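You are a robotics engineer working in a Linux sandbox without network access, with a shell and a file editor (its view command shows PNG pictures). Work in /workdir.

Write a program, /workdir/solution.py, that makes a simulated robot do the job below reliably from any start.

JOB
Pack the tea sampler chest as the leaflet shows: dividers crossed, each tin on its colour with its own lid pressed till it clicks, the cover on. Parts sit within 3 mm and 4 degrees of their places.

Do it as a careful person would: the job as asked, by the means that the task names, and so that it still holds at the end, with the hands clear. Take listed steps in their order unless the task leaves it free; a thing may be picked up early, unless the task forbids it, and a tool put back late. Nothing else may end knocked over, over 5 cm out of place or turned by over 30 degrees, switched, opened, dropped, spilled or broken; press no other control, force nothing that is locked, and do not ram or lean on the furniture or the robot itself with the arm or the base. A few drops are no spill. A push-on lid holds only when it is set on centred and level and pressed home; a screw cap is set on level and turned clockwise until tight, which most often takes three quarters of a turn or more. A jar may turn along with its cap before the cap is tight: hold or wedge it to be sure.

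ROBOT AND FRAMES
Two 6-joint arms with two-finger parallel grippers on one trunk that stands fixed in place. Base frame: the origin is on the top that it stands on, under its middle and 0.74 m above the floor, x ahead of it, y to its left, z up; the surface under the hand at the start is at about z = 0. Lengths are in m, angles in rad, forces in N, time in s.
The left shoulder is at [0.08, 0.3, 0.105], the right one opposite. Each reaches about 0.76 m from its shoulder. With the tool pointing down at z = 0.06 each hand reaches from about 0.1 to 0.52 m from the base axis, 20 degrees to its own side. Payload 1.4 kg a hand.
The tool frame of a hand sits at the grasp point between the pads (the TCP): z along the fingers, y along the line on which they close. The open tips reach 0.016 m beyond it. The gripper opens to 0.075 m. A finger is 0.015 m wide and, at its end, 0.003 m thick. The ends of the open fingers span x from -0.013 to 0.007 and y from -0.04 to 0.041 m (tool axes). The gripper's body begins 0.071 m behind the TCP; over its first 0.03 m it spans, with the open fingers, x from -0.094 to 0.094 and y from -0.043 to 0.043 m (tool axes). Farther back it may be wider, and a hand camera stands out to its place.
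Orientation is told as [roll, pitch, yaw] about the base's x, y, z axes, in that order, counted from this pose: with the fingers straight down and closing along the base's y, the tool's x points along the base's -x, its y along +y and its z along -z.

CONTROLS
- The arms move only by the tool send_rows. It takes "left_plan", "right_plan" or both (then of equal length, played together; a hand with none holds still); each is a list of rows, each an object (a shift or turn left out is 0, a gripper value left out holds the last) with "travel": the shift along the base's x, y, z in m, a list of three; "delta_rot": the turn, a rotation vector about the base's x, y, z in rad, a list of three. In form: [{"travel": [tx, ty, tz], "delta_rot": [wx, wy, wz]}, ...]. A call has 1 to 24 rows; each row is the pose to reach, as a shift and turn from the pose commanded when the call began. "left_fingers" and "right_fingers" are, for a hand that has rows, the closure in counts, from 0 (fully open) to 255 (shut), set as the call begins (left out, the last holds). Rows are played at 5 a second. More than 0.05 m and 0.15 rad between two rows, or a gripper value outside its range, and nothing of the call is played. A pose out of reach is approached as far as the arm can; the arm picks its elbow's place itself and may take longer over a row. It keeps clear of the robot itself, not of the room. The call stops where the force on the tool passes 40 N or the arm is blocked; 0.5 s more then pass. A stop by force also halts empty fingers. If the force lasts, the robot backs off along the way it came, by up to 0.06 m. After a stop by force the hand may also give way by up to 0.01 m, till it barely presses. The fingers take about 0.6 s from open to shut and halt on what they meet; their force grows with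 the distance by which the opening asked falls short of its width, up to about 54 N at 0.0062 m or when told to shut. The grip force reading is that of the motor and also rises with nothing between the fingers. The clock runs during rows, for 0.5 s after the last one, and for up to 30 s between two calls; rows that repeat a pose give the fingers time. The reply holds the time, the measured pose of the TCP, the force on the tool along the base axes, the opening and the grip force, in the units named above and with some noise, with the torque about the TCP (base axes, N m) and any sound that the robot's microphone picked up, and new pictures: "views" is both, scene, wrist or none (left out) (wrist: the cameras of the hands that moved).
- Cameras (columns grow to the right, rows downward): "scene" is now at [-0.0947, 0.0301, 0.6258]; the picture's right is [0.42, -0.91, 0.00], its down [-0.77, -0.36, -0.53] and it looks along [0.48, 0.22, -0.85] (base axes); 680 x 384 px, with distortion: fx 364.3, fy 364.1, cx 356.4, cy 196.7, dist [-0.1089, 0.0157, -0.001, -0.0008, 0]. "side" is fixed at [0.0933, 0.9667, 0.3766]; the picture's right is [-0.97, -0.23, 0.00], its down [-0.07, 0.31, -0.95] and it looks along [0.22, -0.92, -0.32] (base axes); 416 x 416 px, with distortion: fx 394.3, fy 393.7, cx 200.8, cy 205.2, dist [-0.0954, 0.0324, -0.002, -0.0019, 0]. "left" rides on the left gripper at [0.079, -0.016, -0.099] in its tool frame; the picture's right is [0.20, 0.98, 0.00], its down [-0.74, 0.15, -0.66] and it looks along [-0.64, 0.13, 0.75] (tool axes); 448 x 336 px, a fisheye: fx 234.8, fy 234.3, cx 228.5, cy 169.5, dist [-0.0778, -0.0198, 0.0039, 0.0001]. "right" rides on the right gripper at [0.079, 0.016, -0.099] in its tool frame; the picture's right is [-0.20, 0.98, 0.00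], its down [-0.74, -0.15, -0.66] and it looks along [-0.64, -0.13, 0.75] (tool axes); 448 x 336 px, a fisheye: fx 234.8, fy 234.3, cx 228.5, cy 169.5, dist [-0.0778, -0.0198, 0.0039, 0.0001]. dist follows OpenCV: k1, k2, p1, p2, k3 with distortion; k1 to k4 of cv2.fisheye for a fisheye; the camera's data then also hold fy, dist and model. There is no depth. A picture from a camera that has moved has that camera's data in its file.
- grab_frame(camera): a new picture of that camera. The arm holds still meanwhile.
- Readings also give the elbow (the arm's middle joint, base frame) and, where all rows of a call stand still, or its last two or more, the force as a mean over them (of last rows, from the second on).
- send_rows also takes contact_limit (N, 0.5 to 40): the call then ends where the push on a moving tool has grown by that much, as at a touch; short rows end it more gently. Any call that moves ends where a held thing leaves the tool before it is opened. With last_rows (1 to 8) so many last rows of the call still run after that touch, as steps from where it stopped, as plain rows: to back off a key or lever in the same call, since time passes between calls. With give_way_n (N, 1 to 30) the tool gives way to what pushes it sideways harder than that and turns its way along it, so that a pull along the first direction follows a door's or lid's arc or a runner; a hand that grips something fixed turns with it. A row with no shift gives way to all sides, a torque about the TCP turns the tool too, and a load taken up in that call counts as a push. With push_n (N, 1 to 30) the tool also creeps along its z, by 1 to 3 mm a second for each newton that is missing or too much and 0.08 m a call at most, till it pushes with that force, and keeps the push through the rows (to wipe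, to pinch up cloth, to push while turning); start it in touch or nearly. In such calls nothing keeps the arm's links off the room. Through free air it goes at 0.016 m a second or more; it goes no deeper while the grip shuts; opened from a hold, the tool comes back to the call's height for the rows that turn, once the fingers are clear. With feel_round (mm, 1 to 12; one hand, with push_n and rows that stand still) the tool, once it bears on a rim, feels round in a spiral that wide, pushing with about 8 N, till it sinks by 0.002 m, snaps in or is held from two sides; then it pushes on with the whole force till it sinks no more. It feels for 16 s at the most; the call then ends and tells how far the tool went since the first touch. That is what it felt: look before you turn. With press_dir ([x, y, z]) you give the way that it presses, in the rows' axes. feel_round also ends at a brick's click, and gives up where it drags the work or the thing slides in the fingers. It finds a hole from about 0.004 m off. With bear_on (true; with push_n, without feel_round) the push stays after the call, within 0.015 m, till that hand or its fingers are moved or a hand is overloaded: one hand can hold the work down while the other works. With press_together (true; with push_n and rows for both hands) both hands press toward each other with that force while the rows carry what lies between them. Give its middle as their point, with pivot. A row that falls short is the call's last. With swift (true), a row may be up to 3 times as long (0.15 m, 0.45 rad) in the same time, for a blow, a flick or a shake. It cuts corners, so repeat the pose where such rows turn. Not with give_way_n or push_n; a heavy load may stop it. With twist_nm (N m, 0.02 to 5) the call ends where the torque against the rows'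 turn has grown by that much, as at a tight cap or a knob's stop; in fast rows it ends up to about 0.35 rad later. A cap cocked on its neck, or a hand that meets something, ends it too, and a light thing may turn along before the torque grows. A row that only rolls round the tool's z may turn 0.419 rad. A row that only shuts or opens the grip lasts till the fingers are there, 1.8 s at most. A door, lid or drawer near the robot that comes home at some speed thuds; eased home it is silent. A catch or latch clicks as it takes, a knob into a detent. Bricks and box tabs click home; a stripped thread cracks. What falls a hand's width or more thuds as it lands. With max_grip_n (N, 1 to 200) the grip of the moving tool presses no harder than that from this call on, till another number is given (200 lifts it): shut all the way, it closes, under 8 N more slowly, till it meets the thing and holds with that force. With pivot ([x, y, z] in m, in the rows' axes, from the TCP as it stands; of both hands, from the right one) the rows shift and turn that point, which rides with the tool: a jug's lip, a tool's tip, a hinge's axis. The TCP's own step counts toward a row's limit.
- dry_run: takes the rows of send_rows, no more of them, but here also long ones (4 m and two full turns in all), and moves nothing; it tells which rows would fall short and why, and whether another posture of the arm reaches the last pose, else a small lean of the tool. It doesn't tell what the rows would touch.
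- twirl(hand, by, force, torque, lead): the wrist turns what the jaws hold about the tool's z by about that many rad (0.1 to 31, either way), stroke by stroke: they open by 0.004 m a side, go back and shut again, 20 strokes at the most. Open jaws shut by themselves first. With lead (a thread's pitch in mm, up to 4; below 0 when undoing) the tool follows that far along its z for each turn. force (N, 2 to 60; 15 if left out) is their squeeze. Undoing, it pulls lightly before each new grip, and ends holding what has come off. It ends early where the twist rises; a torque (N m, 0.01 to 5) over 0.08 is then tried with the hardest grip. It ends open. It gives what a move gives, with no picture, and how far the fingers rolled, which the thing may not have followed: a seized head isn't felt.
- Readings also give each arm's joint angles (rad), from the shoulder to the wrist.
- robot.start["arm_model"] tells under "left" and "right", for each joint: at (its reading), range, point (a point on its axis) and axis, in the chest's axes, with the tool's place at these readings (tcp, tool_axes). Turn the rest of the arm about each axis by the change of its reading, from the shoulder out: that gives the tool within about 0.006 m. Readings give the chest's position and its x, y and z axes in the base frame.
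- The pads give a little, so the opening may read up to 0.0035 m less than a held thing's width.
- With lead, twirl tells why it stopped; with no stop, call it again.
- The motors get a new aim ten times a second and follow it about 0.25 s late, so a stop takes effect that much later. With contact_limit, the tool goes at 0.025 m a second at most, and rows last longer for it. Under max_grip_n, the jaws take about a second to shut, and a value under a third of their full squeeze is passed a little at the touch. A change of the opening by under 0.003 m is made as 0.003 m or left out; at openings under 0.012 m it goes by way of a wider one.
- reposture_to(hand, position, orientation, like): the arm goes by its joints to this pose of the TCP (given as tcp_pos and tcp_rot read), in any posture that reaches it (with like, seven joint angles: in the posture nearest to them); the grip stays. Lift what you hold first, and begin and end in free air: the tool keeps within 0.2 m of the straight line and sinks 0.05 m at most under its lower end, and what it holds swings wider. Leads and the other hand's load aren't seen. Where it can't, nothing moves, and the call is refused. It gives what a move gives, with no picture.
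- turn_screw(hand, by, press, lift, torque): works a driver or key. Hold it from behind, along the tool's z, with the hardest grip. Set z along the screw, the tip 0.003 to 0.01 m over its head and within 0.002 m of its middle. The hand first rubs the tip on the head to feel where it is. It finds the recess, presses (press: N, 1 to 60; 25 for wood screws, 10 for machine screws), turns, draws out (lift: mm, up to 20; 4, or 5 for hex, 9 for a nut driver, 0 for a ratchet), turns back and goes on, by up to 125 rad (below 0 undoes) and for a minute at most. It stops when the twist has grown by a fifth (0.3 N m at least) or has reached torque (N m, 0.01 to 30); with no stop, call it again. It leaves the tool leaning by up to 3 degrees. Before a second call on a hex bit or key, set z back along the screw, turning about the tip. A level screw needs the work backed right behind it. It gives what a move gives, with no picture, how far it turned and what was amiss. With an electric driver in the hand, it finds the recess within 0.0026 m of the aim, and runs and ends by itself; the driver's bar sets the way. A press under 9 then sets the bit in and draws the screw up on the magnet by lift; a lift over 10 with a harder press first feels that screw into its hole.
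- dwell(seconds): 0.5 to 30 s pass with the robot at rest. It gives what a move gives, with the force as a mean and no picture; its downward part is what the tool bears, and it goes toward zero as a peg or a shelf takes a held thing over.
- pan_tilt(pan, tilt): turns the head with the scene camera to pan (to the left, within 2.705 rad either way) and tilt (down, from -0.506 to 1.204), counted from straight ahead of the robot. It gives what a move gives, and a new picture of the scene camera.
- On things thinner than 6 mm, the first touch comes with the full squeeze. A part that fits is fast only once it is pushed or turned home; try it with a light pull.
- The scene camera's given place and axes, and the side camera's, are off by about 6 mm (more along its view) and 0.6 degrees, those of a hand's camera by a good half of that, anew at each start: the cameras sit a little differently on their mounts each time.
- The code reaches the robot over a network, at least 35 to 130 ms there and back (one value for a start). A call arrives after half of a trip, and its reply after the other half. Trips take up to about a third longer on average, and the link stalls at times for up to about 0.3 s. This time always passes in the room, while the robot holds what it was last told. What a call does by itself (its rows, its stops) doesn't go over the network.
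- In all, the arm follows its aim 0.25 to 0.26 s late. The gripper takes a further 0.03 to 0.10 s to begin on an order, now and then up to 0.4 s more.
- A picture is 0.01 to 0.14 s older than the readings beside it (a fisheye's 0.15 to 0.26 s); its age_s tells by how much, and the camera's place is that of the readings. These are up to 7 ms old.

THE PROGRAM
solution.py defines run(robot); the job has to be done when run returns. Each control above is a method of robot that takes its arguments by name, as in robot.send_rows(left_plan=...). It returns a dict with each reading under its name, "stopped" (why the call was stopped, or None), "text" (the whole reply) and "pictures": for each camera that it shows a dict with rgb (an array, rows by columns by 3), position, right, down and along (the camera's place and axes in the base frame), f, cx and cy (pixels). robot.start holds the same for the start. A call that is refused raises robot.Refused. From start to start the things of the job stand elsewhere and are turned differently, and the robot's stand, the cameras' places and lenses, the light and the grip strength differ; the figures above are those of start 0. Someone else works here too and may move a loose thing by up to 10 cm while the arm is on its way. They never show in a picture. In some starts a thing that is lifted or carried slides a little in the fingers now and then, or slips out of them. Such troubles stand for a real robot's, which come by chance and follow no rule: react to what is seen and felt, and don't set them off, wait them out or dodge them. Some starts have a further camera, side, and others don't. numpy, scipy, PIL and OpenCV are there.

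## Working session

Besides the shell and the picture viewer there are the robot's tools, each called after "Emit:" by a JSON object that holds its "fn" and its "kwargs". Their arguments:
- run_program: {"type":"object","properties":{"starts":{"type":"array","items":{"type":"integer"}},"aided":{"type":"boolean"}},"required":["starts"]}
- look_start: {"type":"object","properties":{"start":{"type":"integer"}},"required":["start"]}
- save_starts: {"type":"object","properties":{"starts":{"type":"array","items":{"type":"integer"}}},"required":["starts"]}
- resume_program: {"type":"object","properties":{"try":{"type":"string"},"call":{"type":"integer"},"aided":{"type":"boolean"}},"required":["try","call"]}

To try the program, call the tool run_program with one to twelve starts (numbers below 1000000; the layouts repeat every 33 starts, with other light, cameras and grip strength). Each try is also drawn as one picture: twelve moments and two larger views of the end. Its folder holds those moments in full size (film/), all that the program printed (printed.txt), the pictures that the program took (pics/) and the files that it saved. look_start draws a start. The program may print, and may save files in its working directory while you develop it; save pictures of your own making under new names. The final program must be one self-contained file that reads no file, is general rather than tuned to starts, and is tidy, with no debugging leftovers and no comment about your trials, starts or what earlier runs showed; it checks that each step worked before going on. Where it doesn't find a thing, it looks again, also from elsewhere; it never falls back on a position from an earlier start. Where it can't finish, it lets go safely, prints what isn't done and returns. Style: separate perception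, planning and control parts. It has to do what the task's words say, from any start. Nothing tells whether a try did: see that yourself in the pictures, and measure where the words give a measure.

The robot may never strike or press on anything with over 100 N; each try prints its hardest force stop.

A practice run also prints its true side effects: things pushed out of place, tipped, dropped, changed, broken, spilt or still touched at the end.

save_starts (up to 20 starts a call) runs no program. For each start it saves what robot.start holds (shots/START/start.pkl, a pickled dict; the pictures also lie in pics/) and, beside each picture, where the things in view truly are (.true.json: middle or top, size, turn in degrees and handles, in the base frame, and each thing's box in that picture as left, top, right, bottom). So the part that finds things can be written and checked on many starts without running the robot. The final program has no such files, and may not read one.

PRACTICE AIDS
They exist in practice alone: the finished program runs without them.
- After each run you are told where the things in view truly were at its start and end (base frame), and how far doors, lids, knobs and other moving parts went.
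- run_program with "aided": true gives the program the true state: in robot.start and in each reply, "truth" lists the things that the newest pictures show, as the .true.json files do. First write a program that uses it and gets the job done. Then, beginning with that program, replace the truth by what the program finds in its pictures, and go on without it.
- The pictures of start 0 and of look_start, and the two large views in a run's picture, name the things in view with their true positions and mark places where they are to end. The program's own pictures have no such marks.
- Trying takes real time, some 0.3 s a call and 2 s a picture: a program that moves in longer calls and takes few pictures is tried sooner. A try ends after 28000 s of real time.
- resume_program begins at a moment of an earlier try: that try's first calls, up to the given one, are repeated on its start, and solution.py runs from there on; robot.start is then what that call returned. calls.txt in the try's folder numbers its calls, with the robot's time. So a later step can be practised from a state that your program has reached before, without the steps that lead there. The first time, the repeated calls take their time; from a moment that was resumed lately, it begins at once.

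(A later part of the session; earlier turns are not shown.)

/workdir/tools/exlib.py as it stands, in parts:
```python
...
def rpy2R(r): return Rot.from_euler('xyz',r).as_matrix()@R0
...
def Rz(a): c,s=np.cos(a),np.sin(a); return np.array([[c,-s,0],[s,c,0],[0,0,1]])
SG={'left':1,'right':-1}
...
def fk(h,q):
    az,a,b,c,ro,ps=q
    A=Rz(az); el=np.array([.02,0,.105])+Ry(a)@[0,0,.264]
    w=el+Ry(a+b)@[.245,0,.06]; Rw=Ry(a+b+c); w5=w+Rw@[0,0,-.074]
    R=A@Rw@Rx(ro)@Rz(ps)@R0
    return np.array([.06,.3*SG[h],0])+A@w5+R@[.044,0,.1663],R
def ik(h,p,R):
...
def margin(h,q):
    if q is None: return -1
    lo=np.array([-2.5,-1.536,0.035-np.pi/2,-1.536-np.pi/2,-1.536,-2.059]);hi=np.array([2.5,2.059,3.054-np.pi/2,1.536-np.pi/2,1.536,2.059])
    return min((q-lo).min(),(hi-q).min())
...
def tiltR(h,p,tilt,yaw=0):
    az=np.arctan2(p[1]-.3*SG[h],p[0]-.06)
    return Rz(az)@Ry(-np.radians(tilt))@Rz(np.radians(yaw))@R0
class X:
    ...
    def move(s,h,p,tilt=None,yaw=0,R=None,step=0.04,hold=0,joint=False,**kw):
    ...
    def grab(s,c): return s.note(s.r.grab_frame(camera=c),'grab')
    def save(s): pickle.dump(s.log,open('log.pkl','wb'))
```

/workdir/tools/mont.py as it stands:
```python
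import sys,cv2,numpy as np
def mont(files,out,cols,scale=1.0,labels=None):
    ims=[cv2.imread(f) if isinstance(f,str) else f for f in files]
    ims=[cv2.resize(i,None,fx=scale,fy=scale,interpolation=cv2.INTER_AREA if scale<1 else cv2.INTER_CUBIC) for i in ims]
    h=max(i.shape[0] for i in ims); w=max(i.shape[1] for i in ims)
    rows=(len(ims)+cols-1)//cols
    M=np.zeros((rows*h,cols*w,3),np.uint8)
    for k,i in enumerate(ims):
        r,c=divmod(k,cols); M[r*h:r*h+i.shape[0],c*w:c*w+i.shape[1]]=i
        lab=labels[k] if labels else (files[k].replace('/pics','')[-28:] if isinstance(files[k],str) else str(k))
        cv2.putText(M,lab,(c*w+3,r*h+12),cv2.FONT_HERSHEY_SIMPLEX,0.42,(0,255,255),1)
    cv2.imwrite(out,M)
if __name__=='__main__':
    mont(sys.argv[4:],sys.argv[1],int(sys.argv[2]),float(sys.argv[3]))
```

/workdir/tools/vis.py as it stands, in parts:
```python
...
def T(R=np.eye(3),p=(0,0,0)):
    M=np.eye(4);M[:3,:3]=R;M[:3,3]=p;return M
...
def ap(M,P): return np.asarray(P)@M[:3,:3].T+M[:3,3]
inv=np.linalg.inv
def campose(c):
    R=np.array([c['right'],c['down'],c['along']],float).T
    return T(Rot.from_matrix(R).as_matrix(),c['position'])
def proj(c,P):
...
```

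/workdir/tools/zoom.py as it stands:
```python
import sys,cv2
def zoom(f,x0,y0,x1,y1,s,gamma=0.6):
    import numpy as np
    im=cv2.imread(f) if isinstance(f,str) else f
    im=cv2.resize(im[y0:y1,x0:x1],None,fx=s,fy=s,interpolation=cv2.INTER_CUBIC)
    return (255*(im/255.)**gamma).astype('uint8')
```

View /workdir/tmp/m.png

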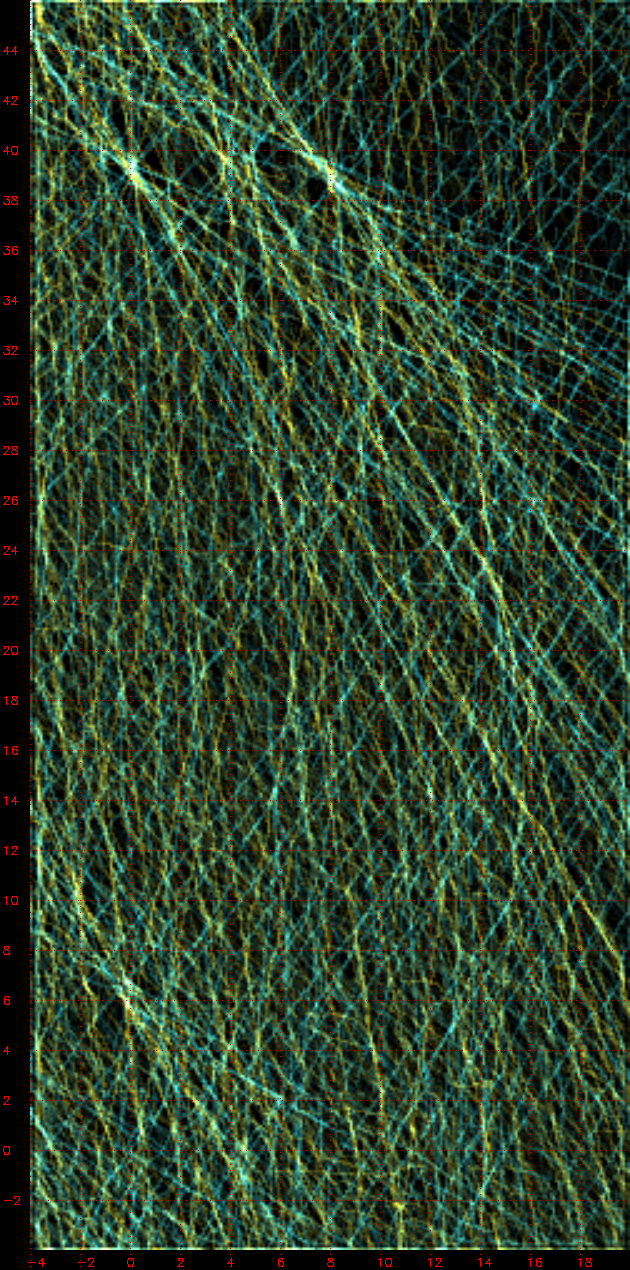

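```bash
cd /workdir; cat tools/exlib.py > solution.py; cat >> solution.py <<'E'
def run(robot):
    x=X(robot);L='left';R='right'
    rng=np.random.default_rng(0)
    def goq(h,q): 
        p,Q=fk(h,q); return x.move(h,p,R=Q)
    x.move(R,[0.2,-0.55,0.16],10)
    for c in [0,64,128,192,255,0]:
        x.move(R,[0.2,-0.55,0.16],10,hold=3,right_fingers=c); x.grab(R)
    for h in (L,R):
        p=np.array([0.30,-0.01,0.105]); x.move(h,p+[0,0,.03],10)
        q=ik(h,p,tiltR(h,p,10,0))
        for j in range(6):
            for s in (1,-1):
                d=np.zeros(6);d[j]=s*.06
                goq(h,q+d);goq(h,q);x.grab(h)
        k=0
        while k<16:
            p=np.array([.30,-.01,.11])+rng.uniform(-1,1,3)*[.04,.04,.025]
            Q=tiltR(h,p,rng.uniform(-3,20),rng.uniform(-100,100))
            if margin(h,ik(h,p,Q))<.03: continue
            k+=1
            x.move(h,p,R=Q);x.grab(h)
        x.move(h,[0.3,0.3*SG[h],.15],10); x.move(h,[0.2,0.55*SG[h],.16],10)
    for c in [0,64,128,192,255,0]:
        x.move(L,[0.2,0.55,0.16],10,hold=3,left_fingers=c); x.grab(L)
    x.save()
E
python3 - <<'E'
import sys; sys.path.insert(0,'/workdir/tools')
from vis import *
for s in range(0,33,4):
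    d=pickle.load(open(f'/workdir/shots/{s}/start.pkl','rb'))
    for h in ['left','right']:
        c=d['pictures'][h];M=inv(T(rpy2R(d[h+'_tcp_rot']),d[h+'_tcp_pos']))@campose(c)
        print(s,h,M[:3,3]*1000,M[:3,2],M[:3,0],c['f'],c['fy'],c['cx'],c['cy'],c['dist'],c['rgb'].shape)
    c=d['pictures']['scene'];print('   scene',c['position'],c['f'],c['rgb'].shape,d['head pan, tilt'],c['dist'])
E
```

```text
0 left [ 80.0004 -16.1974 -99.5731] [-0.644   0.1328  0.7534] [ 0.2016  0.9795 -0.0003] 234.8 234.3 228.5 169.5 [-0.0778 -0.0198  0.0039  0.0001] (336, 448, 3)
0 right [ 79.0591  16.1476 -98.5192] [-0.6433 -0.1342  0.7537] [-0.2045  0.9789 -0.0002] 234.8 234.3 228.5 169.5 [-0.0778 -0.0198  0.0039  0.0001] (336, 448, 3)
   scene [-0.0947  0.0301  0.6258] 364.3 (384, 680, 3) [0.431, 1.014] [-0.1089  0.0157 -0.001  -0.0008  0.    ]
4 left [ 78.2288 -15.4426 -99.4789] [-0.6431  0.1321  0.7543] [0.2022 0.9794 0.0008] 234.8 234.3 228.5 169.5 [-0.0778 -0.0198  0.0039  0.0001] (336, 448, 3)
4 right [ 79.219   16.2379 -98.5101] [-0.6441 -0.1329  0.7534] [-0.2028  0.9792 -0.0006] 234.8 234.3 228.5 169.5 [-0.0778 -0.0198  0.0039  0.0001] (336, 448, 3)
   scene [-0.0974  0.0053  0.6174] 369.2 (384, 680, 3) [0.084, 1.138] [-0.1089  0.0157 -0.001  -0.0008  0.    ]
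8 left [ 79.3015 -15.3989 -99.6098] [-0.6432  0.1331  0.754 ] [ 0.2022  0.9794 -0.0005] 234.8 234.3 228.5 169.5 [-0.0778 -0.0198  0.0039  0.0001] (336, 448, 3)
8 right [ 80.4087  16.5261 -97.6706] [-0.6422 -0.1332  0.7549] [-0.2045  0.9789 -0.0012] 234.8 234.3 228.5 169.5 [-0.0778 -0.0198  0.0039  0.0001] (336, 448, 3)
   scene [-0.0944  0.0267  0.6248] 337.0 (384, 680, 3) [0.386, 1.03] [-0.1089  0.0157 -0.001  -0.0008  0.    ]
12 left [ 79.2306 -15.2415 -99.6867] [-0.6446  0.1307  0.7533] [0.2017 0.9794 0.0026] 234.8 234.3 228.5 169.5 [-0.0778 -0.0198  0.0039  0.0001] (336, 448, 3)
12 right [ 79.3883  16.4895 -98.4414] [-0.6433 -0.1365  0.7534] [-0.2041  0.9789  0.003 ] 234.8 234.3 228.5 169.5 [-0.0778 -0.0198  0.0039  0.0001] (336, 448, 3)
   scene [-0.0863 -0.0098  0.6285] 329.4 (384, 680, 3) [-0.133, 0.977] [-0.1089  0.0157 -0.001  -0.0008  0.    ]
16 left [ 79.9327 -16.1407 -99.7052] [-0.6432  0.1329  0.7541] [0.2042 0.9789 0.0016] 234.8 234.3 228.5 169.5 [-0.0778 -0.0198  0.0039  0.0001] (336, 448, 3)
16 right [ 78.89    16.0909 -98.6402] [-0.6426 -0.1331  0.7546] [-0.2013  0.9795  0.0013] 234.8 234.3 228.5 169.5 [-0.0778 -0.0198  0.0039  0.0001] (336, 448, 3)
   scene [-0.0874 -0.0041  0.6268] 307.0 (384, 680, 3) [-0.056, 1.0] [-0.1089  0.0157 -0.001  -0.0008  0.    ]
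20 left [ 79.1323 -16.9403 -99.4194] [-0.6423  0.1323  0.7549] [0.2023 0.9793 0.0005] 234.8 234.3 228.5 169.5 [-0.0778 -0.0198  0.0039  0.0001] (336, 448, 3)
20 right [ 78.9258  16.5006 -98.4469] [-0.6416 -0.1346  0.7551] [-0.2041  0.979   0.0012] 234.8 234.3 228.5 169.5 [-0.0778 -0.0198  0.0039  0.0001] (336, 448, 3)
   scene [-0.0865 -0.0096  0.6283] 345.9 (384, 680, 3) [-0.129, 0.981] [-0.1089  0.0157 -0.001  -0.0008  0.    ]
24 left [ 78.7671 -17.4532 -99.5754] [-0.6428  0.1348  0.7541] [ 0.2038  0.979  -0.0013] 234.8 234.3 228.5 169.5 [-0.0778 -0.0198  0.0039  0.0001] (336, 448, 3)
24 right [ 78.8229  16.4346 -98.7076] [-0.6432 -0.1321  0.7542] [-0.2017  0.9794 -0.0004] 234.8 234.3 228.5 169.5 [-0.0778 -0.0198  0.0039  0.0001] (336, 448, 3)
   scene [-0.0983  0.0263  0.6212] 301.3 (384, 680, 3) [0.403, 1.082] [-0.1089  0.0157 -0.001  -0.0008  0.    ]
28 left [ 78.1995 -16.1976 -99.5993] [-0.6424  0.1328  0.7548] [0.2028 0.9792 0.0002] 234.8 234.3 228.5 169.5 [-0.0778 -0.0198  0.0039  0.0001] (336, 448, 3)
28 right [ 79.2576  16.7463 -98.5853] [-0.6428 -0.1342  0.7542] [-0.2035  0.9791  0.0008] 234.8 234.3 228.5 169.5 [-0.0778 -0.0198  0.0039  0.0001] (336, 448, 3)
   scene [-0.0915  0.007   0.6228] 382.1 (384, 680, 3) [0.103, 1.058] [-0.1089  0.0157 -0.001  -0.0008  0.    ]
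32 left [ 78.404  -15.6982 -99.7291] [-0.6435  0.1327  0.7538] [0.2025 0.9793 0.0005] 234.8 234.3 228.5 169.5 [-0.0778 -0.0198  0.0039  0.0001] (336, 448, 3)
32 right [ 79.087   16.5865 -98.4245] [-0.6435 -0.1355  0.7533] [-0.2039  0.979   0.0019] 234.8 234.3 228.5 169.5 [-0.0778 -0.0198  0.0039  0.0001] (336, 448, 3)
   scene [-0.0898 -0.0035  0.6241] 302.7 (384, 680, 3) [-0.051, 1.038] [-0.1089  0.0157 -0.001  -0.0008  0.    ]
```

Emit:
{"fn": "run_program", "kwargs": {"starts": [16]}}

```text
start 16: the program ran to its end; ended at 147 s after 167 calls; force stops 0; side effects: none; picture: runs/006_start16/film.png
truly, at the start (base frame, m): sampler chest middle [0.293, -0.011, 0.021], turned -173.0 degrees; dark divider middle [0.147, 0.216, 0.025], turned -94.0 degrees; pale divider middle [0.198, 0.213, 0.025], turned -94.0 degrees; red tea tin middle [0.344, -0.394, 0.029], turned 76.0 degrees; yellow tea tin middle [0.119, -0.064, 0.029], turned -118.0 degrees; green tea tin middle [0.105, 0.03, 0.029], turned 114.0 degrees; blue tea tin middle [0.549, -0.284, 0.029], turned -130.0 degrees; chest cover middle [0.355, 0.203, 0.035], turned 98.0 degrees; red tin lid middle [0.24, -0.47, 0.008], turned -55.0 degrees; yellow tin lid middle [0.345, -0.261, 0.008], turned -156.0 degrees; green tin lid middle [0.218, -0.238, 0.008], turned -42.0 degrees; blue tin lid middle [0.319, -0.151, 0.008], turned 126.0 degrees; divider block middle [0.172, 0.214, 0.01], turned -94.0 degrees; leaflet middle [0.579, -0.008, 0.133], turned -96.0 degrees
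truly, at the end (base frame, m): sampler chest middle [0.293, -0.011, 0.021], turned -173.0 degrees; dark divider middle [0.147, 0.216, 0.025], turned -94.0 degrees; pale divider middle [0.198, 0.213, 0.025], turned -94.0 degrees; red tea tin middle [0.344, -0.394, 0.029], turned 76.0 degrees; yellow tea tin middle [0.119, -0.064, 0.029], turned -118.0 degrees; green tea tin middle [0.105, 0.03, 0.029], turned 114.0 degrees; blue tea tin middle [0.549, -0.284, 0.029], turned -130.0 degrees; chest cover middle [0.355, 0.203, 0.035], turned 98.0 degrees; red tin lid middle [0.24, -0.47, 0.008], turned -55.0 degrees; yellow tin lid middle [0.345, -0.261, 0.008], turned -156.0 degrees; green tin lid middle [0.218, -0.238, 0.008], turned -42.0 degrees; blue tin lid middle [0.319, -0.151, 0.008], turned 126.0 degrees; divider block middle [0.172, 0.214, 0.01], turned -94.0 degrees
  14.  -9.   8.  14.  14.] F [1.4, 0.8, 0.2] w 0.075 0.0  
r t106.2 [ 0.2875 -0.0156  0.1333] err [ 0.8 -0.9  0.5] dq [ -7.  -9.  12. -10.   7.  -5.] F [-1.0, -0.6, -1.0] w 0.075 0.0  
r t107.4 [0.2793 0.021  0.0963] err [-0.2  0.1  3.1] dq [ -1. -13.   8.  -5.   2.  -9.] F [-0.9, -2.4, -0.5] w 0.075 0.1  
r t108.4 [ 0.3069 -0.0057  0.1255] err [ 1.4  2.7 -3.5] dq [  5.  26. -25.  13.  -7.  -4.] F [1.4, 0.8, 0.7] w 0.075 0.2  
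r t109.7 [0.293  0.0154 0.1163] err [ 3.7 -1.2 -3.3] dq [ -7.  17. -11.   7.  -6.  -3.] F [1.0, 1.0, 1.2] w 0.075 0.0  
r t112.8 [ 0.3328 -0.0466  0.1261] err [ 0.8  4.7 -3.5] dq [ 3. 16. -9. -7.  7. -2.] F [0.8, 1.7, 1.5] w 0.075 0.0  
r t116.3 [ 0.2608 -0.0208  0.0889] err [-0.6 -0.7 -1.7] dq [ 0. 12. -9. 12.  2. 12.] F [1.9, 1.7, 0.8] w 0.075 0.0  
r t118.3 [0.3162 0.0255 0.0913] err [-4.8 -1.9  0.4] dq [ 6. -8.  6. 11. -1.  7.] F [-0.4, 1.2, -0.4] w 0.075 0.0  
r t123.0 [ 0.2905 -0.0156  0.1094] err [ 1.9 -1.4 -2.1] dq [-9. 10. -6.  5.  5. -2.] F [0.9, 1.5, 1.0] w 0.075 0.0  
r t125.3 [ 0.2847 -0.0284  0.1282] err [-0.9  0.5 -1.1] dq [  8.  -7.  13. -13.  -9.   8.] F [-1.3, -1.7, -0.9] w 0.075 0.0  
r t128.1 [0.2875 0.0296 0.1008] err [-0.  -0.5  0.9] dq [ -2. -11.  13. -11.   4.  -3.] F [-1.7, -2.2, -0.5] w 0.075 0.0  
r t129.8 [0.325  0.0034 0.1329] err [-1.5  2.5 -4.9] dq [ 3. 17. -7.  5. 10.  5.] F [0.7, 1.7, 0.5] w 0.075 0.0  
r t130.8 [ 0.3289 -0.0302  0.0921] err [-0.6  1.8  4. ] dq [ 6. -9. -2.  0. -2.  9.] F [1.6, 0.0, 0.0] w 0.075 0.0  
r t132.0 [ 0.2734 -0.0184  0.1305] err [ 3.9 -2.9 -7.3] dq [-11.  18.   5.  -3.  -3.  14.] F [0.7, -0.5, -0.4] w 0.075 0.0  
r t134.7 [ 0.3  -0.3   0.15] err [ 0.9  1.6 -3. ] dq [ 14.   4.   9. -11. -14. -10.] F [-0.5, 0.1, -0.3] w 0.075 0.0  
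r t137.1 [ 0.2  -0.55  0.16] err [ 0.6  3.6 -2.3] dq [ 10. -13.  24. -12.  -0.   9.] F [-0.2, 1.0, -1.1] w 0.075 0.0  
l t138.4 [0.2  0.55 0.16] err [0.5 0.9 1. ] dq [-0.  1. -5.  1. -1. -4.] F [-0.5, -0.2, -0.2] w 0.075 0.0  
l t140.1 [0.2  0.55 0.16] err [0.7 0.7 1.1] dq [-1.  1. -6.  1. -0. -1.] F [-0.4, -0.5, -0.1] w 0.056 0.0  
l t141.8 [0.2  0.55 0.16] err [0.4 0.9 1.1] dq [ 0.  1. -6.  1. -0. -2.] F [0.0, 0.4, -0.1] w 0.037 0.0  
l t143.4 [0.2  0.55 0.16] err [0.7 0.7 1.1] dq [-1.  1. -6.  1. -0. -1.] F [0.7, 0.5, -0.1] w 0.019 0.0  
l t145.0 [0.2  0.55 0.16] err [0.4 0.9 1.1] dq [ 0.  1. -6.  1. -0. -2.] F [0.5, 1.1, -0.2] w 0.0 39.6  
l t146.9 [0.2  0.55 0.16] err [0.6 0.8 1.1] dq [-1.  1. -6.  1. -0. -2.] F [0.1, -0.2, 0.6] w 0.075 0.1
```

```bash
cd /workdir; python3 - <<'E'
import cv2,sys,glob
sys.path.insert(0,'tools')
from mont import mont
ss=[1,2,3,5,7,8,9,10,12,13,17,20,22,24,26,29,30,31,32,6]
mont([cv2.rotate(cv2.imread(f'shots/{s}/pics/000_{"left" if i%2==0 else "right"}.png'),cv2.ROTATE_180) for i,s in enumerate(ss)],'tmp/m.png',5,0.85,[str(s) for s in ss])
fs=sorted(glob.glob('runs/006_start16/pics/*_left.png'))[-6:-1]+sorted(glob.glob('runs/006_start16/pics/*_right.png'))[1:2]
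mont([(255*(cv2.rotate(cv2.imread(f),cv2.ROTATE_180)[:240,60:400]/255.)**.55).astype('uint8') for f in fs],'tmp/m2.png',3,1.9)
E
```

```text
(no output)
```

View /workdir/tmp/m.png

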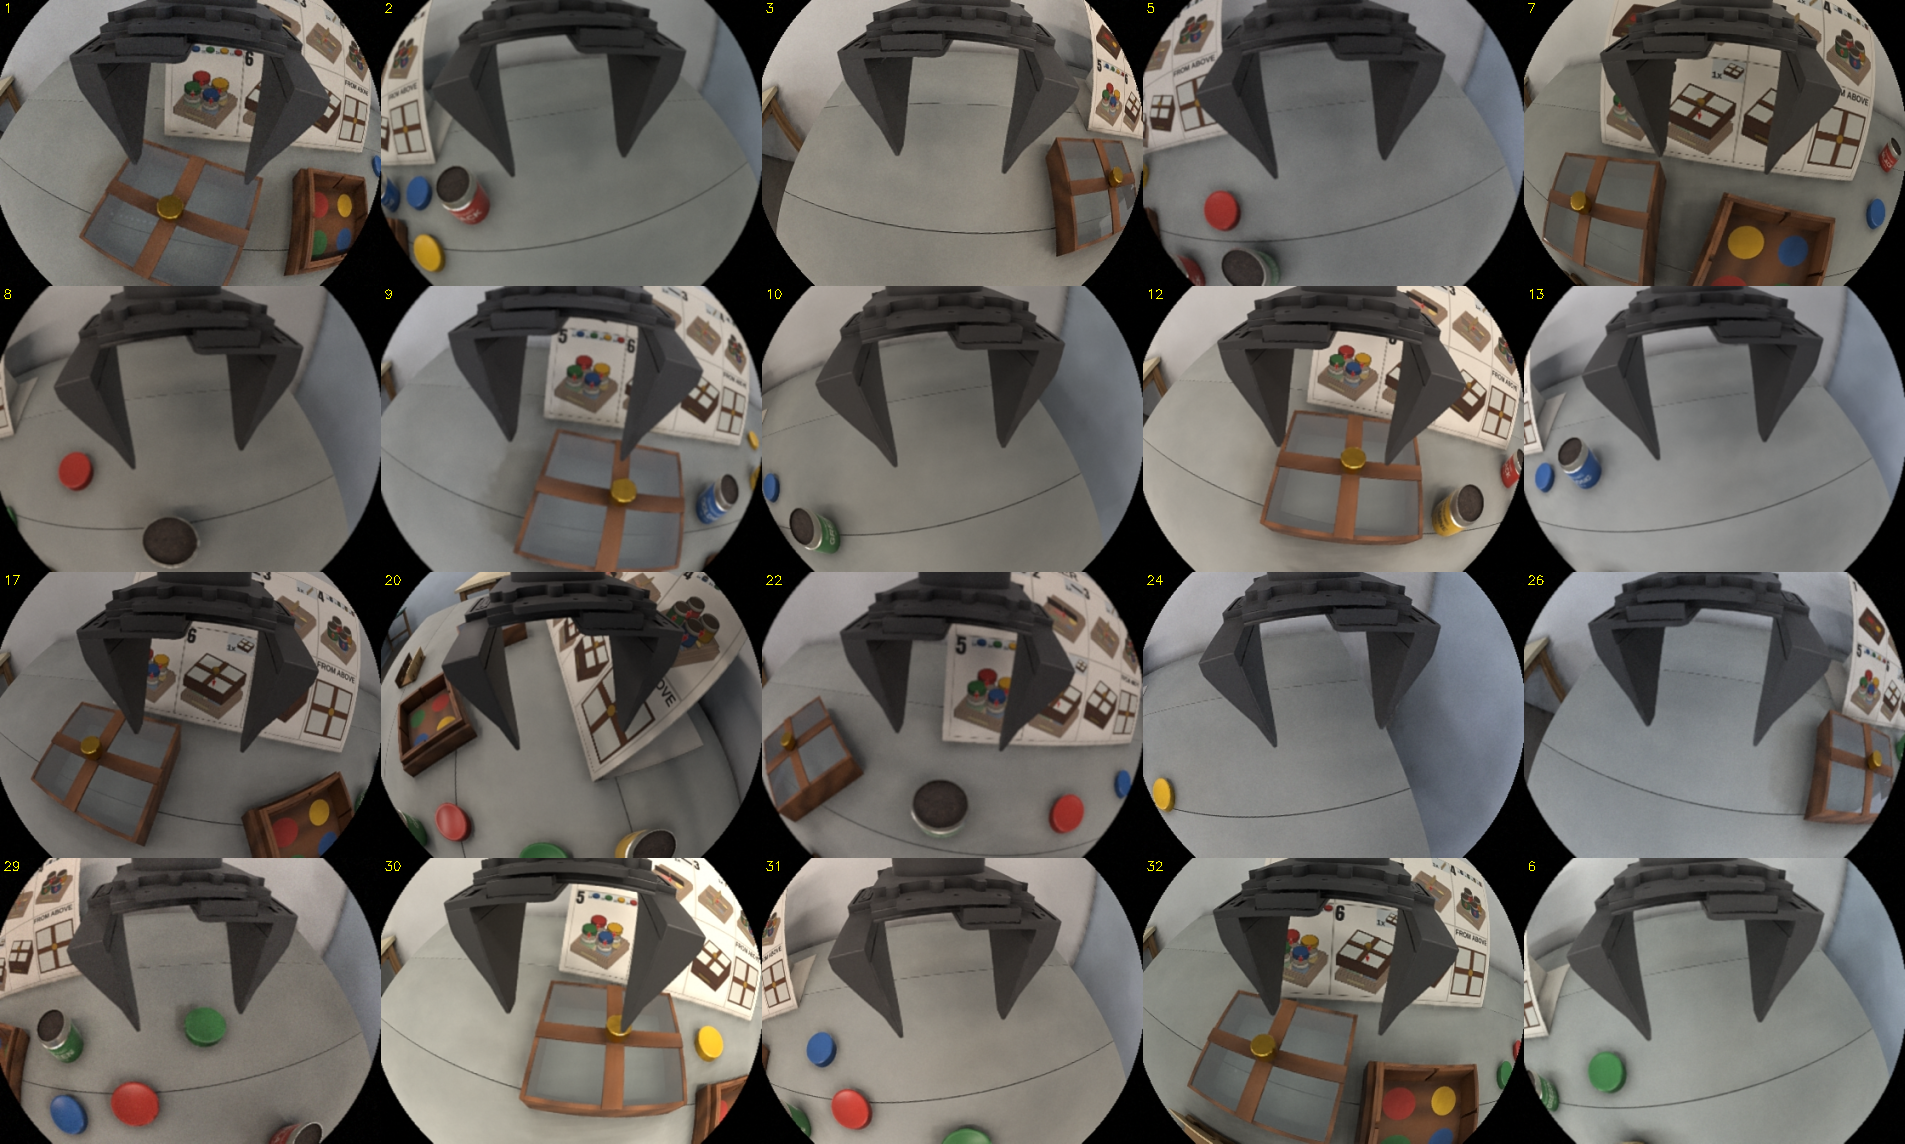

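View /workdir/tmp/m2.png

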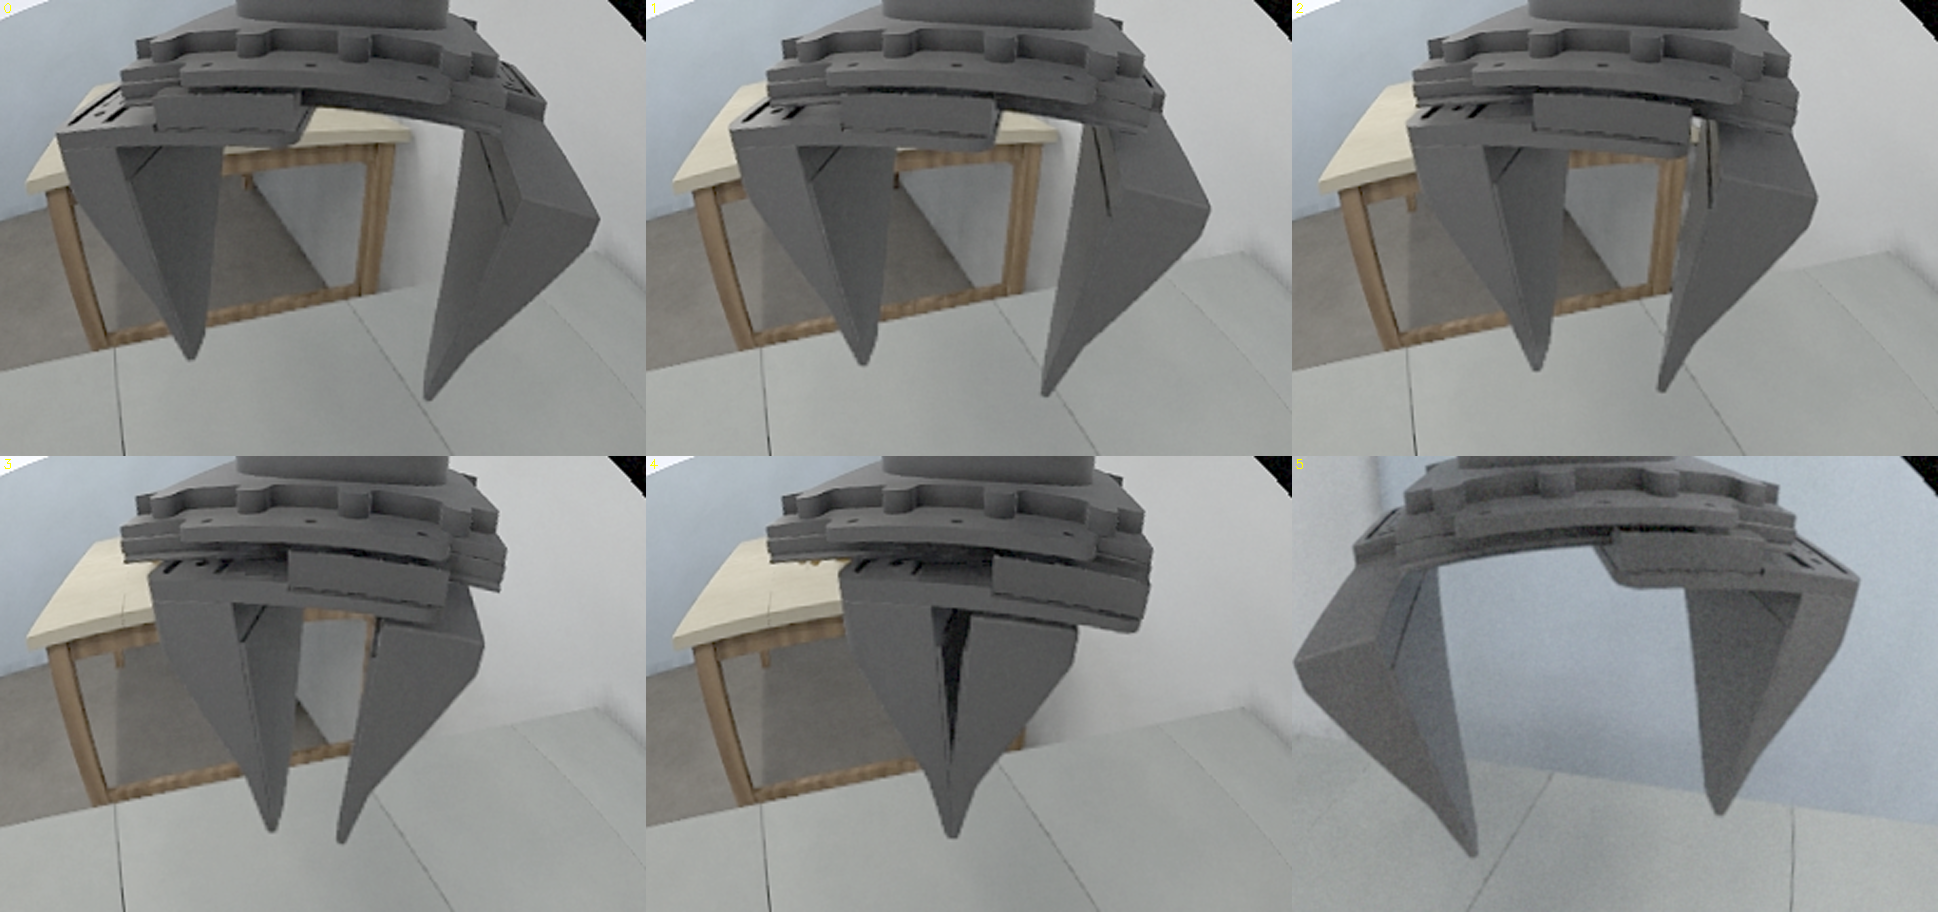

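```bash
cd /workdir; cat > tmp/f1.py <<'E'
import sys; sys.path.insert(0,'tools')
from vis import *
L=pickle.load(open('runs/006_start16/log.pkl','rb'))
shots=[];last=None
for tag,r,cmd in L:
    if 'left_tcp_pos' in r: last=r
    if tag=='grab':
        h=list(r['pictures'])[0];shots.append((h,r['pictures'][h],last))
def mount(h):
    s=SG[h];R=np.array([[.2035*s,.9791,0],[0,0,0],[-.643,.1336*s,.7541]]);R[1]=np.cross(R[2],R[0])
    return T(Rot.from_matrix(R.T).as_matrix(),[.0793,-.016*s,-.0993])
for h,S in (('right',shots[:5]),('left',shots[-6:-1])):
  M=mount(h);print(h,[s[2][h+'_width'] for s in S])
  for al in np.arange(34,70,2.):
    ms=np.linspace(-.9,.9,1801);a=np.radians(al)
    D=np.c_[-np.sin(a)+0*ms,ms,np.cos(a)+0*ms]
    rows=[]
    for _,c,r in S[:4]:
        u=proj(c,D@M[:3,:3]).astype(np.float32)
        pr=cv2.remap(cv2.GaussianBlur(c['rgb'].astype(np.float32),(0,0),.7),u[None,:,0],u[None,:,1],cv2.INTER_CUBIC)[0].mean(1)
        dark=pr<(75 if h=='right' else 62)
        e=np.where(dark[1:]!=dark[:-1])[0]
        g=np.abs(np.gradient(pr));e=[i-8+np.argmax(g[i-8:i+9]) for i in e if 10<i<1790]
        if len(e)==4: rows.append([r[h+'_width']/2,*ms[e]])
    if len(rows)<3: continue
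    rows=np.array(rows);o=[]
    for k,sg in enumerate((-1,-1,1,1)):
        rr=rows if k in(0,3) or True else rows[:2]
        if (k==1 and h=='left') or (k==2 and h=='right'): rr=rows[:2]
        b,c0=np.polyfit(rr[:,0],rr[:,1+k],1);rho=sg/b;y0=sg*(c0*rho+M[1,3])
        o.append('(%6.1f %5.1f %6.1f)'%((M[0,3]-rho*np.sin(a))*1e3,y0*1e3,(M[2,3]+rho*np.cos(a))*1e3))
    print(al,*o)
E
python3 tmp/f1.py
```

```text
right [0.075, 0.056, 0.037, 0.019, 0.0]
34.0 (   9.5   5.4    4.2) (   2.8   1.0   14.2) (   4.5  -1.2   11.6) (   8.8   3.5    5.2)
36.0 (  11.5   5.3   -5.9) (  -3.5   1.5   14.6) (  -4.0  -0.7   15.4) (   7.8   5.1   -0.9)
38.0 (   9.9   7.6  -10.5) (  -5.0   0.7    8.6) (  -4.3  -1.3    7.6) (   9.0   6.0   -9.3)
40.0 (  10.5   9.1  -17.2) (  -9.6   1.4    6.7) ( -11.8  -0.5    9.3) (   9.1   7.8  -15.6)
42.0 (  10.3  11.6  -22.6) ( -13.0   1.4    3.2) ( -17.0  -0.3    7.7) (   7.6  10.4  -19.7)
44.0 (  10.6  13.4  -28.2) ( -16.0   1.5   -0.7) ( -15.0  -1.1   -1.7) (   8.0  12.5  -25.5)
46.0 (  12.6  13.7  -34.9) ( -19.0   1.7   -4.3) ( -16.9  -0.9   -6.4) (   8.5  14.4  -30.9)
48.0 (  11.1  16.9  -37.9) ( -21.6   1.8   -8.5) ( -21.6  -0.7   -8.5) (  -1.8  21.3  -26.2)
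50.0 (  10.4  19.4  -41.4) ( -23.9   1.7  -12.7) ( -29.3   0.2   -8.2) (   8.5  18.0  -39.9)
52.0 (   9.6  21.7  -44.8) ( -29.7   2.9  -14.2) ( -26.1  -0.6  -16.9) (   8.9  19.7  -44.3)
54.0 (  10.8  22.2  -49.5) ( -32.1   2.7  -18.4) ( -35.4   0.6  -16.0) (   8.7  21.2  -48.0)
56.0 (   8.9  24.4  -51.8) ( -32.6   2.1  -23.8) ( -34.8   0.3  -22.3) (   7.3  23.2  -50.7)
58.0 (   7.0  26.3  -54.1) ( -39.6   3.4  -25.0) ( -37.5   0.3  -26.3) (   8.6  24.1  -55.1)
60.0 (   8.4  25.0  -58.4) ( -42.1   3.6  -29.2) ( -39.9   0.3  -30.5) (   7.8  24.7  -58.0)
62.0 (   8.3  25.3  -61.5) ( -43.5   3.2  -34.0) ( -47.8   1.0  -31.7) (   8.6  24.4  -61.7)
left [0.075, 0.056, 0.037, 0.019, 0.0]
```

```bash
cd /workdir; python3 - <<'E'
import cv2,sys,glob
sys.path.insert(0,'tools')
from mont import mont
from zoom import zoom
g=lambda n: cv2.rotate(cv2.imread(n+'.png'),cv2.ROTATE_180)
p='runs/005_start16/pics/'
mont([zoom(g(p+'036_right'),185,168,295,278,4.5,.75),zoom(g(p+'038_right'),170,178,280,288,4.5,.75),zoom(g(p+'042_right'),167,165,277,275,4.5,.75),zoom(g(p+'014_left'),338,180,448,290,4.5,.75),
zoom(g('shots/22/pics/000_left'),155,218,265,328,4.5,.75),zoom(g(p+'022_left'),170,150,280,260,4.5,.75),zoom(g(p+'022_left'),90,220,200,330,4.5,.75),zoom(g(p+'011_left'),0,80,120,200,4.1,.75)],'tmp/m.png',4)
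E
```

```text
(no output)
```

View /workdir/tmp/m.png

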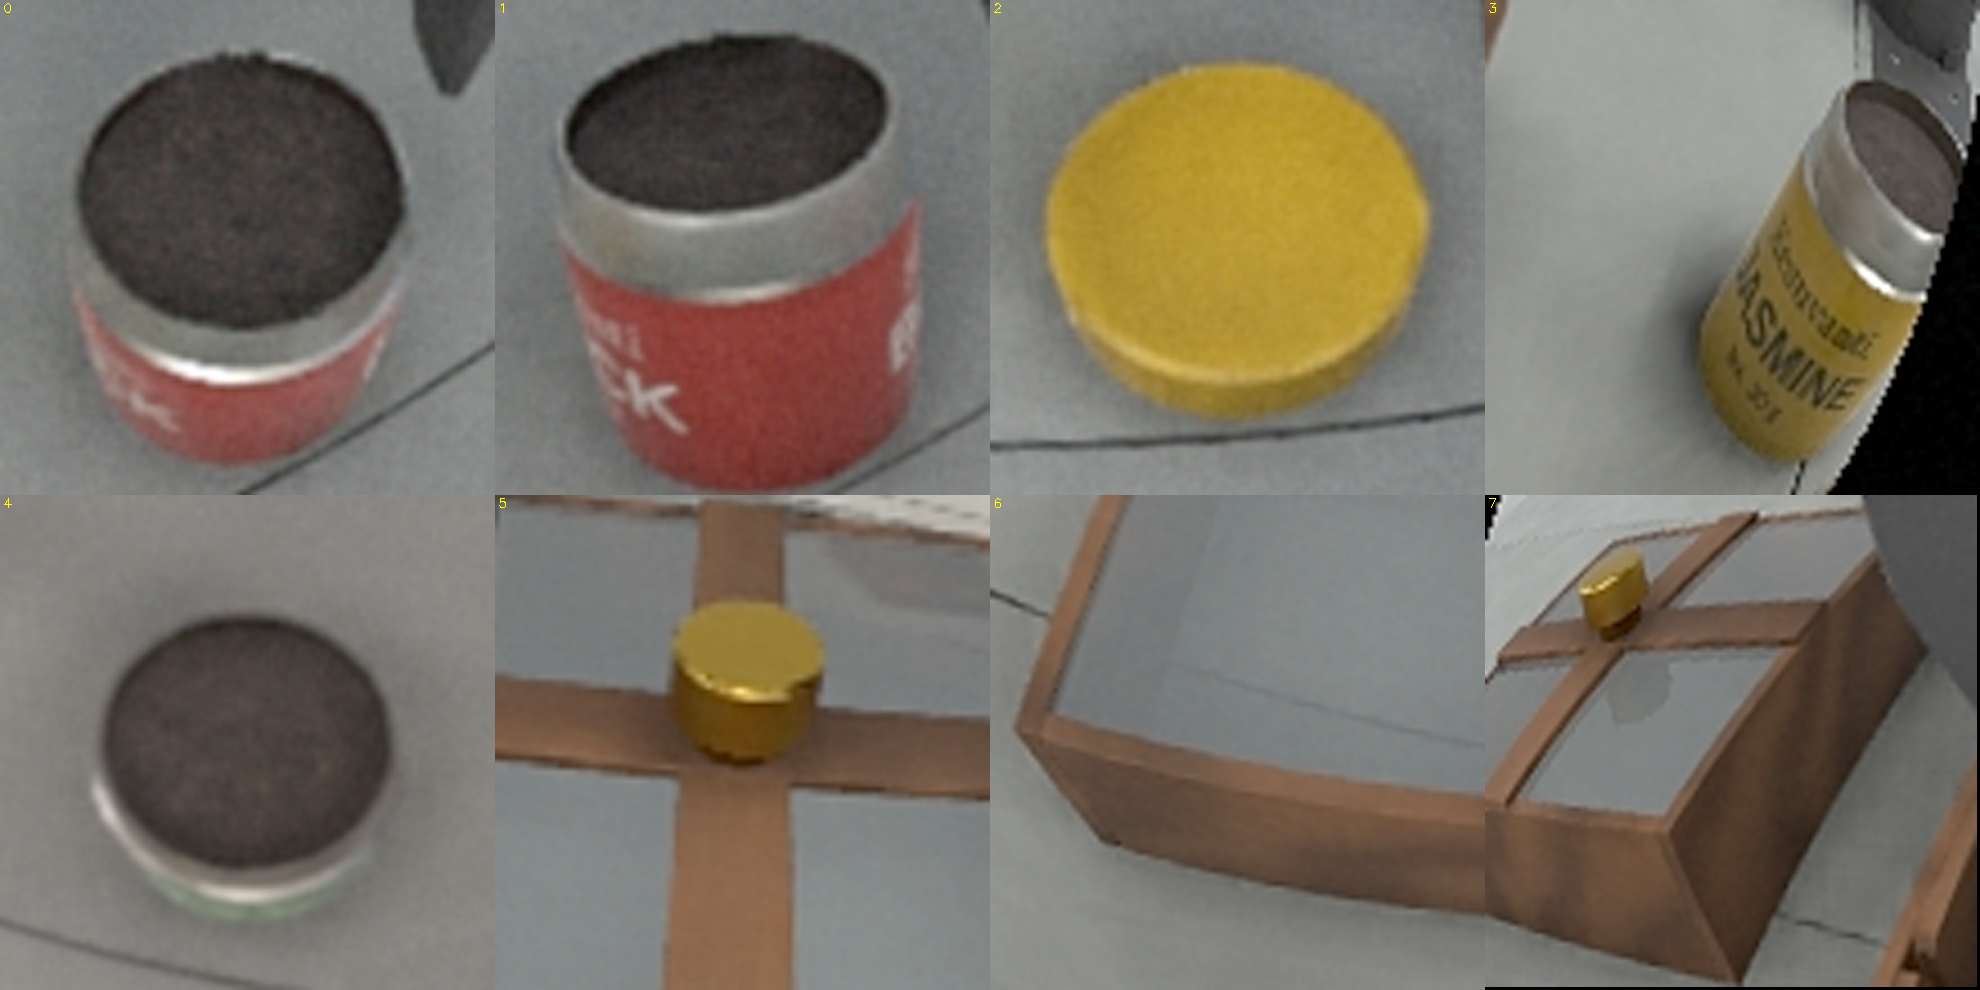

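```bash
cd /workdir; cat > tmp/c1.py <<'E'
import sys; sys.path.insert(0,'tools')
from vis import *
def tone(rgb):
    t=np.log(rgb.astype(np.float32)+6); s=t[::3,::3].reshape(-1,3)
    l=s.mean(1); s=s[(l>np.log(60))]
    c=s-s.mean(1,keepdims=True); m=np.median(c,0)
    s=s[np.abs(c-m).max(1)<.06]; ref=np.median(s,0)
    t=t-ref
    return np.dstack([t[...,0]-t[...,1],t[...,2]-t[...,1],t.mean(2)]),ref
D={};refs=[]
for s in range(33):
    d=pickle.load(open(f'shots/{s}/start.pkl','rb'));c=d['pictures']['scene'];F,ref=tone(c['rgb']);refs.append(np.exp(ref))
    M=inv(campose(c));eye=np.array(c['position'])
    for t in json.load(open(f'shots/{s}/pics/000_scene.true.json'))['things']:
        n=t['name'];W=T(Rz(np.radians(t['yaw'])),[*t['centre'][:2],0]);S=[]
        v=eye-W[:3,3];v[2]=0;v/=np.linalg.norm(v);v=W[:3,:3].T@v
        if 'lid' in n: S=[(n,[0,0,.015])]
        elif 'tea tin' in n: S=[('tea',[0,0,.058]),(n,v*.027+[0,0,.02])]
        elif 'sampler' in n: S=[('floor',[0,0,.008])]+[('disc '+k,[a*.03275,b*.03075,.008]) for k,(a,b) in {'r':(-1,1),'y':(1,1),'g':(-1,-1),'b':(1,-1)}.items()]+[('rim',[0.03,.066,.042]),('rim',[.07,0.03,.042]),('rim',[-.07,0.03,.042])]
        elif 'cover' in n: S=[('glass',[.04,.04,.05]),('bar',[.04,0,.05]),('bar',[0,.04,.05]),('knob',[0,0,.066])]
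        elif 'block' in n: S=[('block',[0,0,.008])]
        elif 'divider' in n: S=[(n,[0.02,0,.03])]
        for k,p in S:
            u=proj(c,ap(M@W,[p]))[0].round().astype(int)
            if 0<=u[0]<680 and 0<=u[1]<384: D.setdefault(k,[]).append(F[u[1],u[0]])
for k,v in sorted(D.items()):
    v=np.array(v);print('%-16s'%k,len(v),*[np.percentile(v[:,i],[20,50,80]).round(2) for i in range(3)])
print(np.percentile(refs,[0,50,100],axis=0))
E
python3 tmp/c1.py
```

```text
bar              66 [0.2  0.36 0.39] [-0.31 -0.25 -0.15] [-0.81 -0.65 -0.53]
block            33 [0.11 0.27 0.28] [-0.36 -0.34 -0.06] [-0.55 -0.46 -0.01]
blue tea tin     33 [-0.33 -0.18 -0.12] [0.18 0.27 0.38] [-0.72 -0.4  -0.21]
blue tin lid     33 [-0.51 -0.47 -0.44] [0.47 0.48 0.5 ] [-0.56 -0.48 -0.41]
dark divider     33 [0.03 0.26 0.3 ] [-0.25 -0.18  0.02] [-1.23 -1.05  0.14]
disc b           33 [-0.38 -0.35 -0.1 ] [0.3  0.43 0.46] [-0.73 -0.63 -0.54]
disc g           33 [-0.48 -0.44 -0.24] [-0.45 -0.43 -0.38] [-0.81 -0.74 -0.65]
disc r           33 [0.86 0.91 0.94] [-0.12 -0.1  -0.08] [-0.79 -0.71 -0.64]
disc y           33 [0.26 0.28 0.29] [-1.12 -1.07 -1.04] [-0.53 -0.4  -0.3 ]
floor            33 [0.41 0.43 0.44] [-0.37 -0.36 -0.33] [-0.75 -0.65 -0.59]
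glass            33 [-0.01  0.02  0.04] [-0.    0.01  0.02] [-0.5  -0.41 -0.35]
green tea tin    33 [-0.46 -0.27 -0.14] [-0.4  -0.29 -0.15] [-0.9  -0.62 -0.29]
green tin lid    33 [-0.6  -0.56 -0.54] [-0.49 -0.47 -0.45] [-0.63 -0.59 -0.5 ]
knob             33 [0.21 0.27 0.3 ] [-1.1  -0.98 -0.54] [-1.03 -0.67 -0.45]
pale divider     33 [0.12 0.22 0.25] [-0.38 -0.35 -0.15] [-0.5 -0.4  0.1]
red tea tin      33 [0.37 0.61 0.88] [-0.12 -0.06 -0.02] [-0.83 -0.62 -0.27]
red tin lid      33 [0.97 0.98 1.01] [-0.13 -0.11 -0.09] [-0.65 -0.57 -0.53]
rim              99 [0.31 0.36 0.42] [-0.35 -0.27 -0.21] [-1.   -0.62 -0.49]
tea              132 [0.11 0.12 0.14] [-0.06 -0.04 -0.02] [-1.   -0.92 -0.83]
yellow tea tin   33 [0.2  0.23 0.25] [-1.03 -0.84 -0.58] [-0.68 -0.43 -0.26]
yellow tin lid   33 [0.24 0.25 0.25] [-1.31 -1.24 -1.19] [-0.31 -0.22 -0.17]
[[124. 124. 122.]
 [144. 142. 138.]
 [175. 170. 161.]]
```

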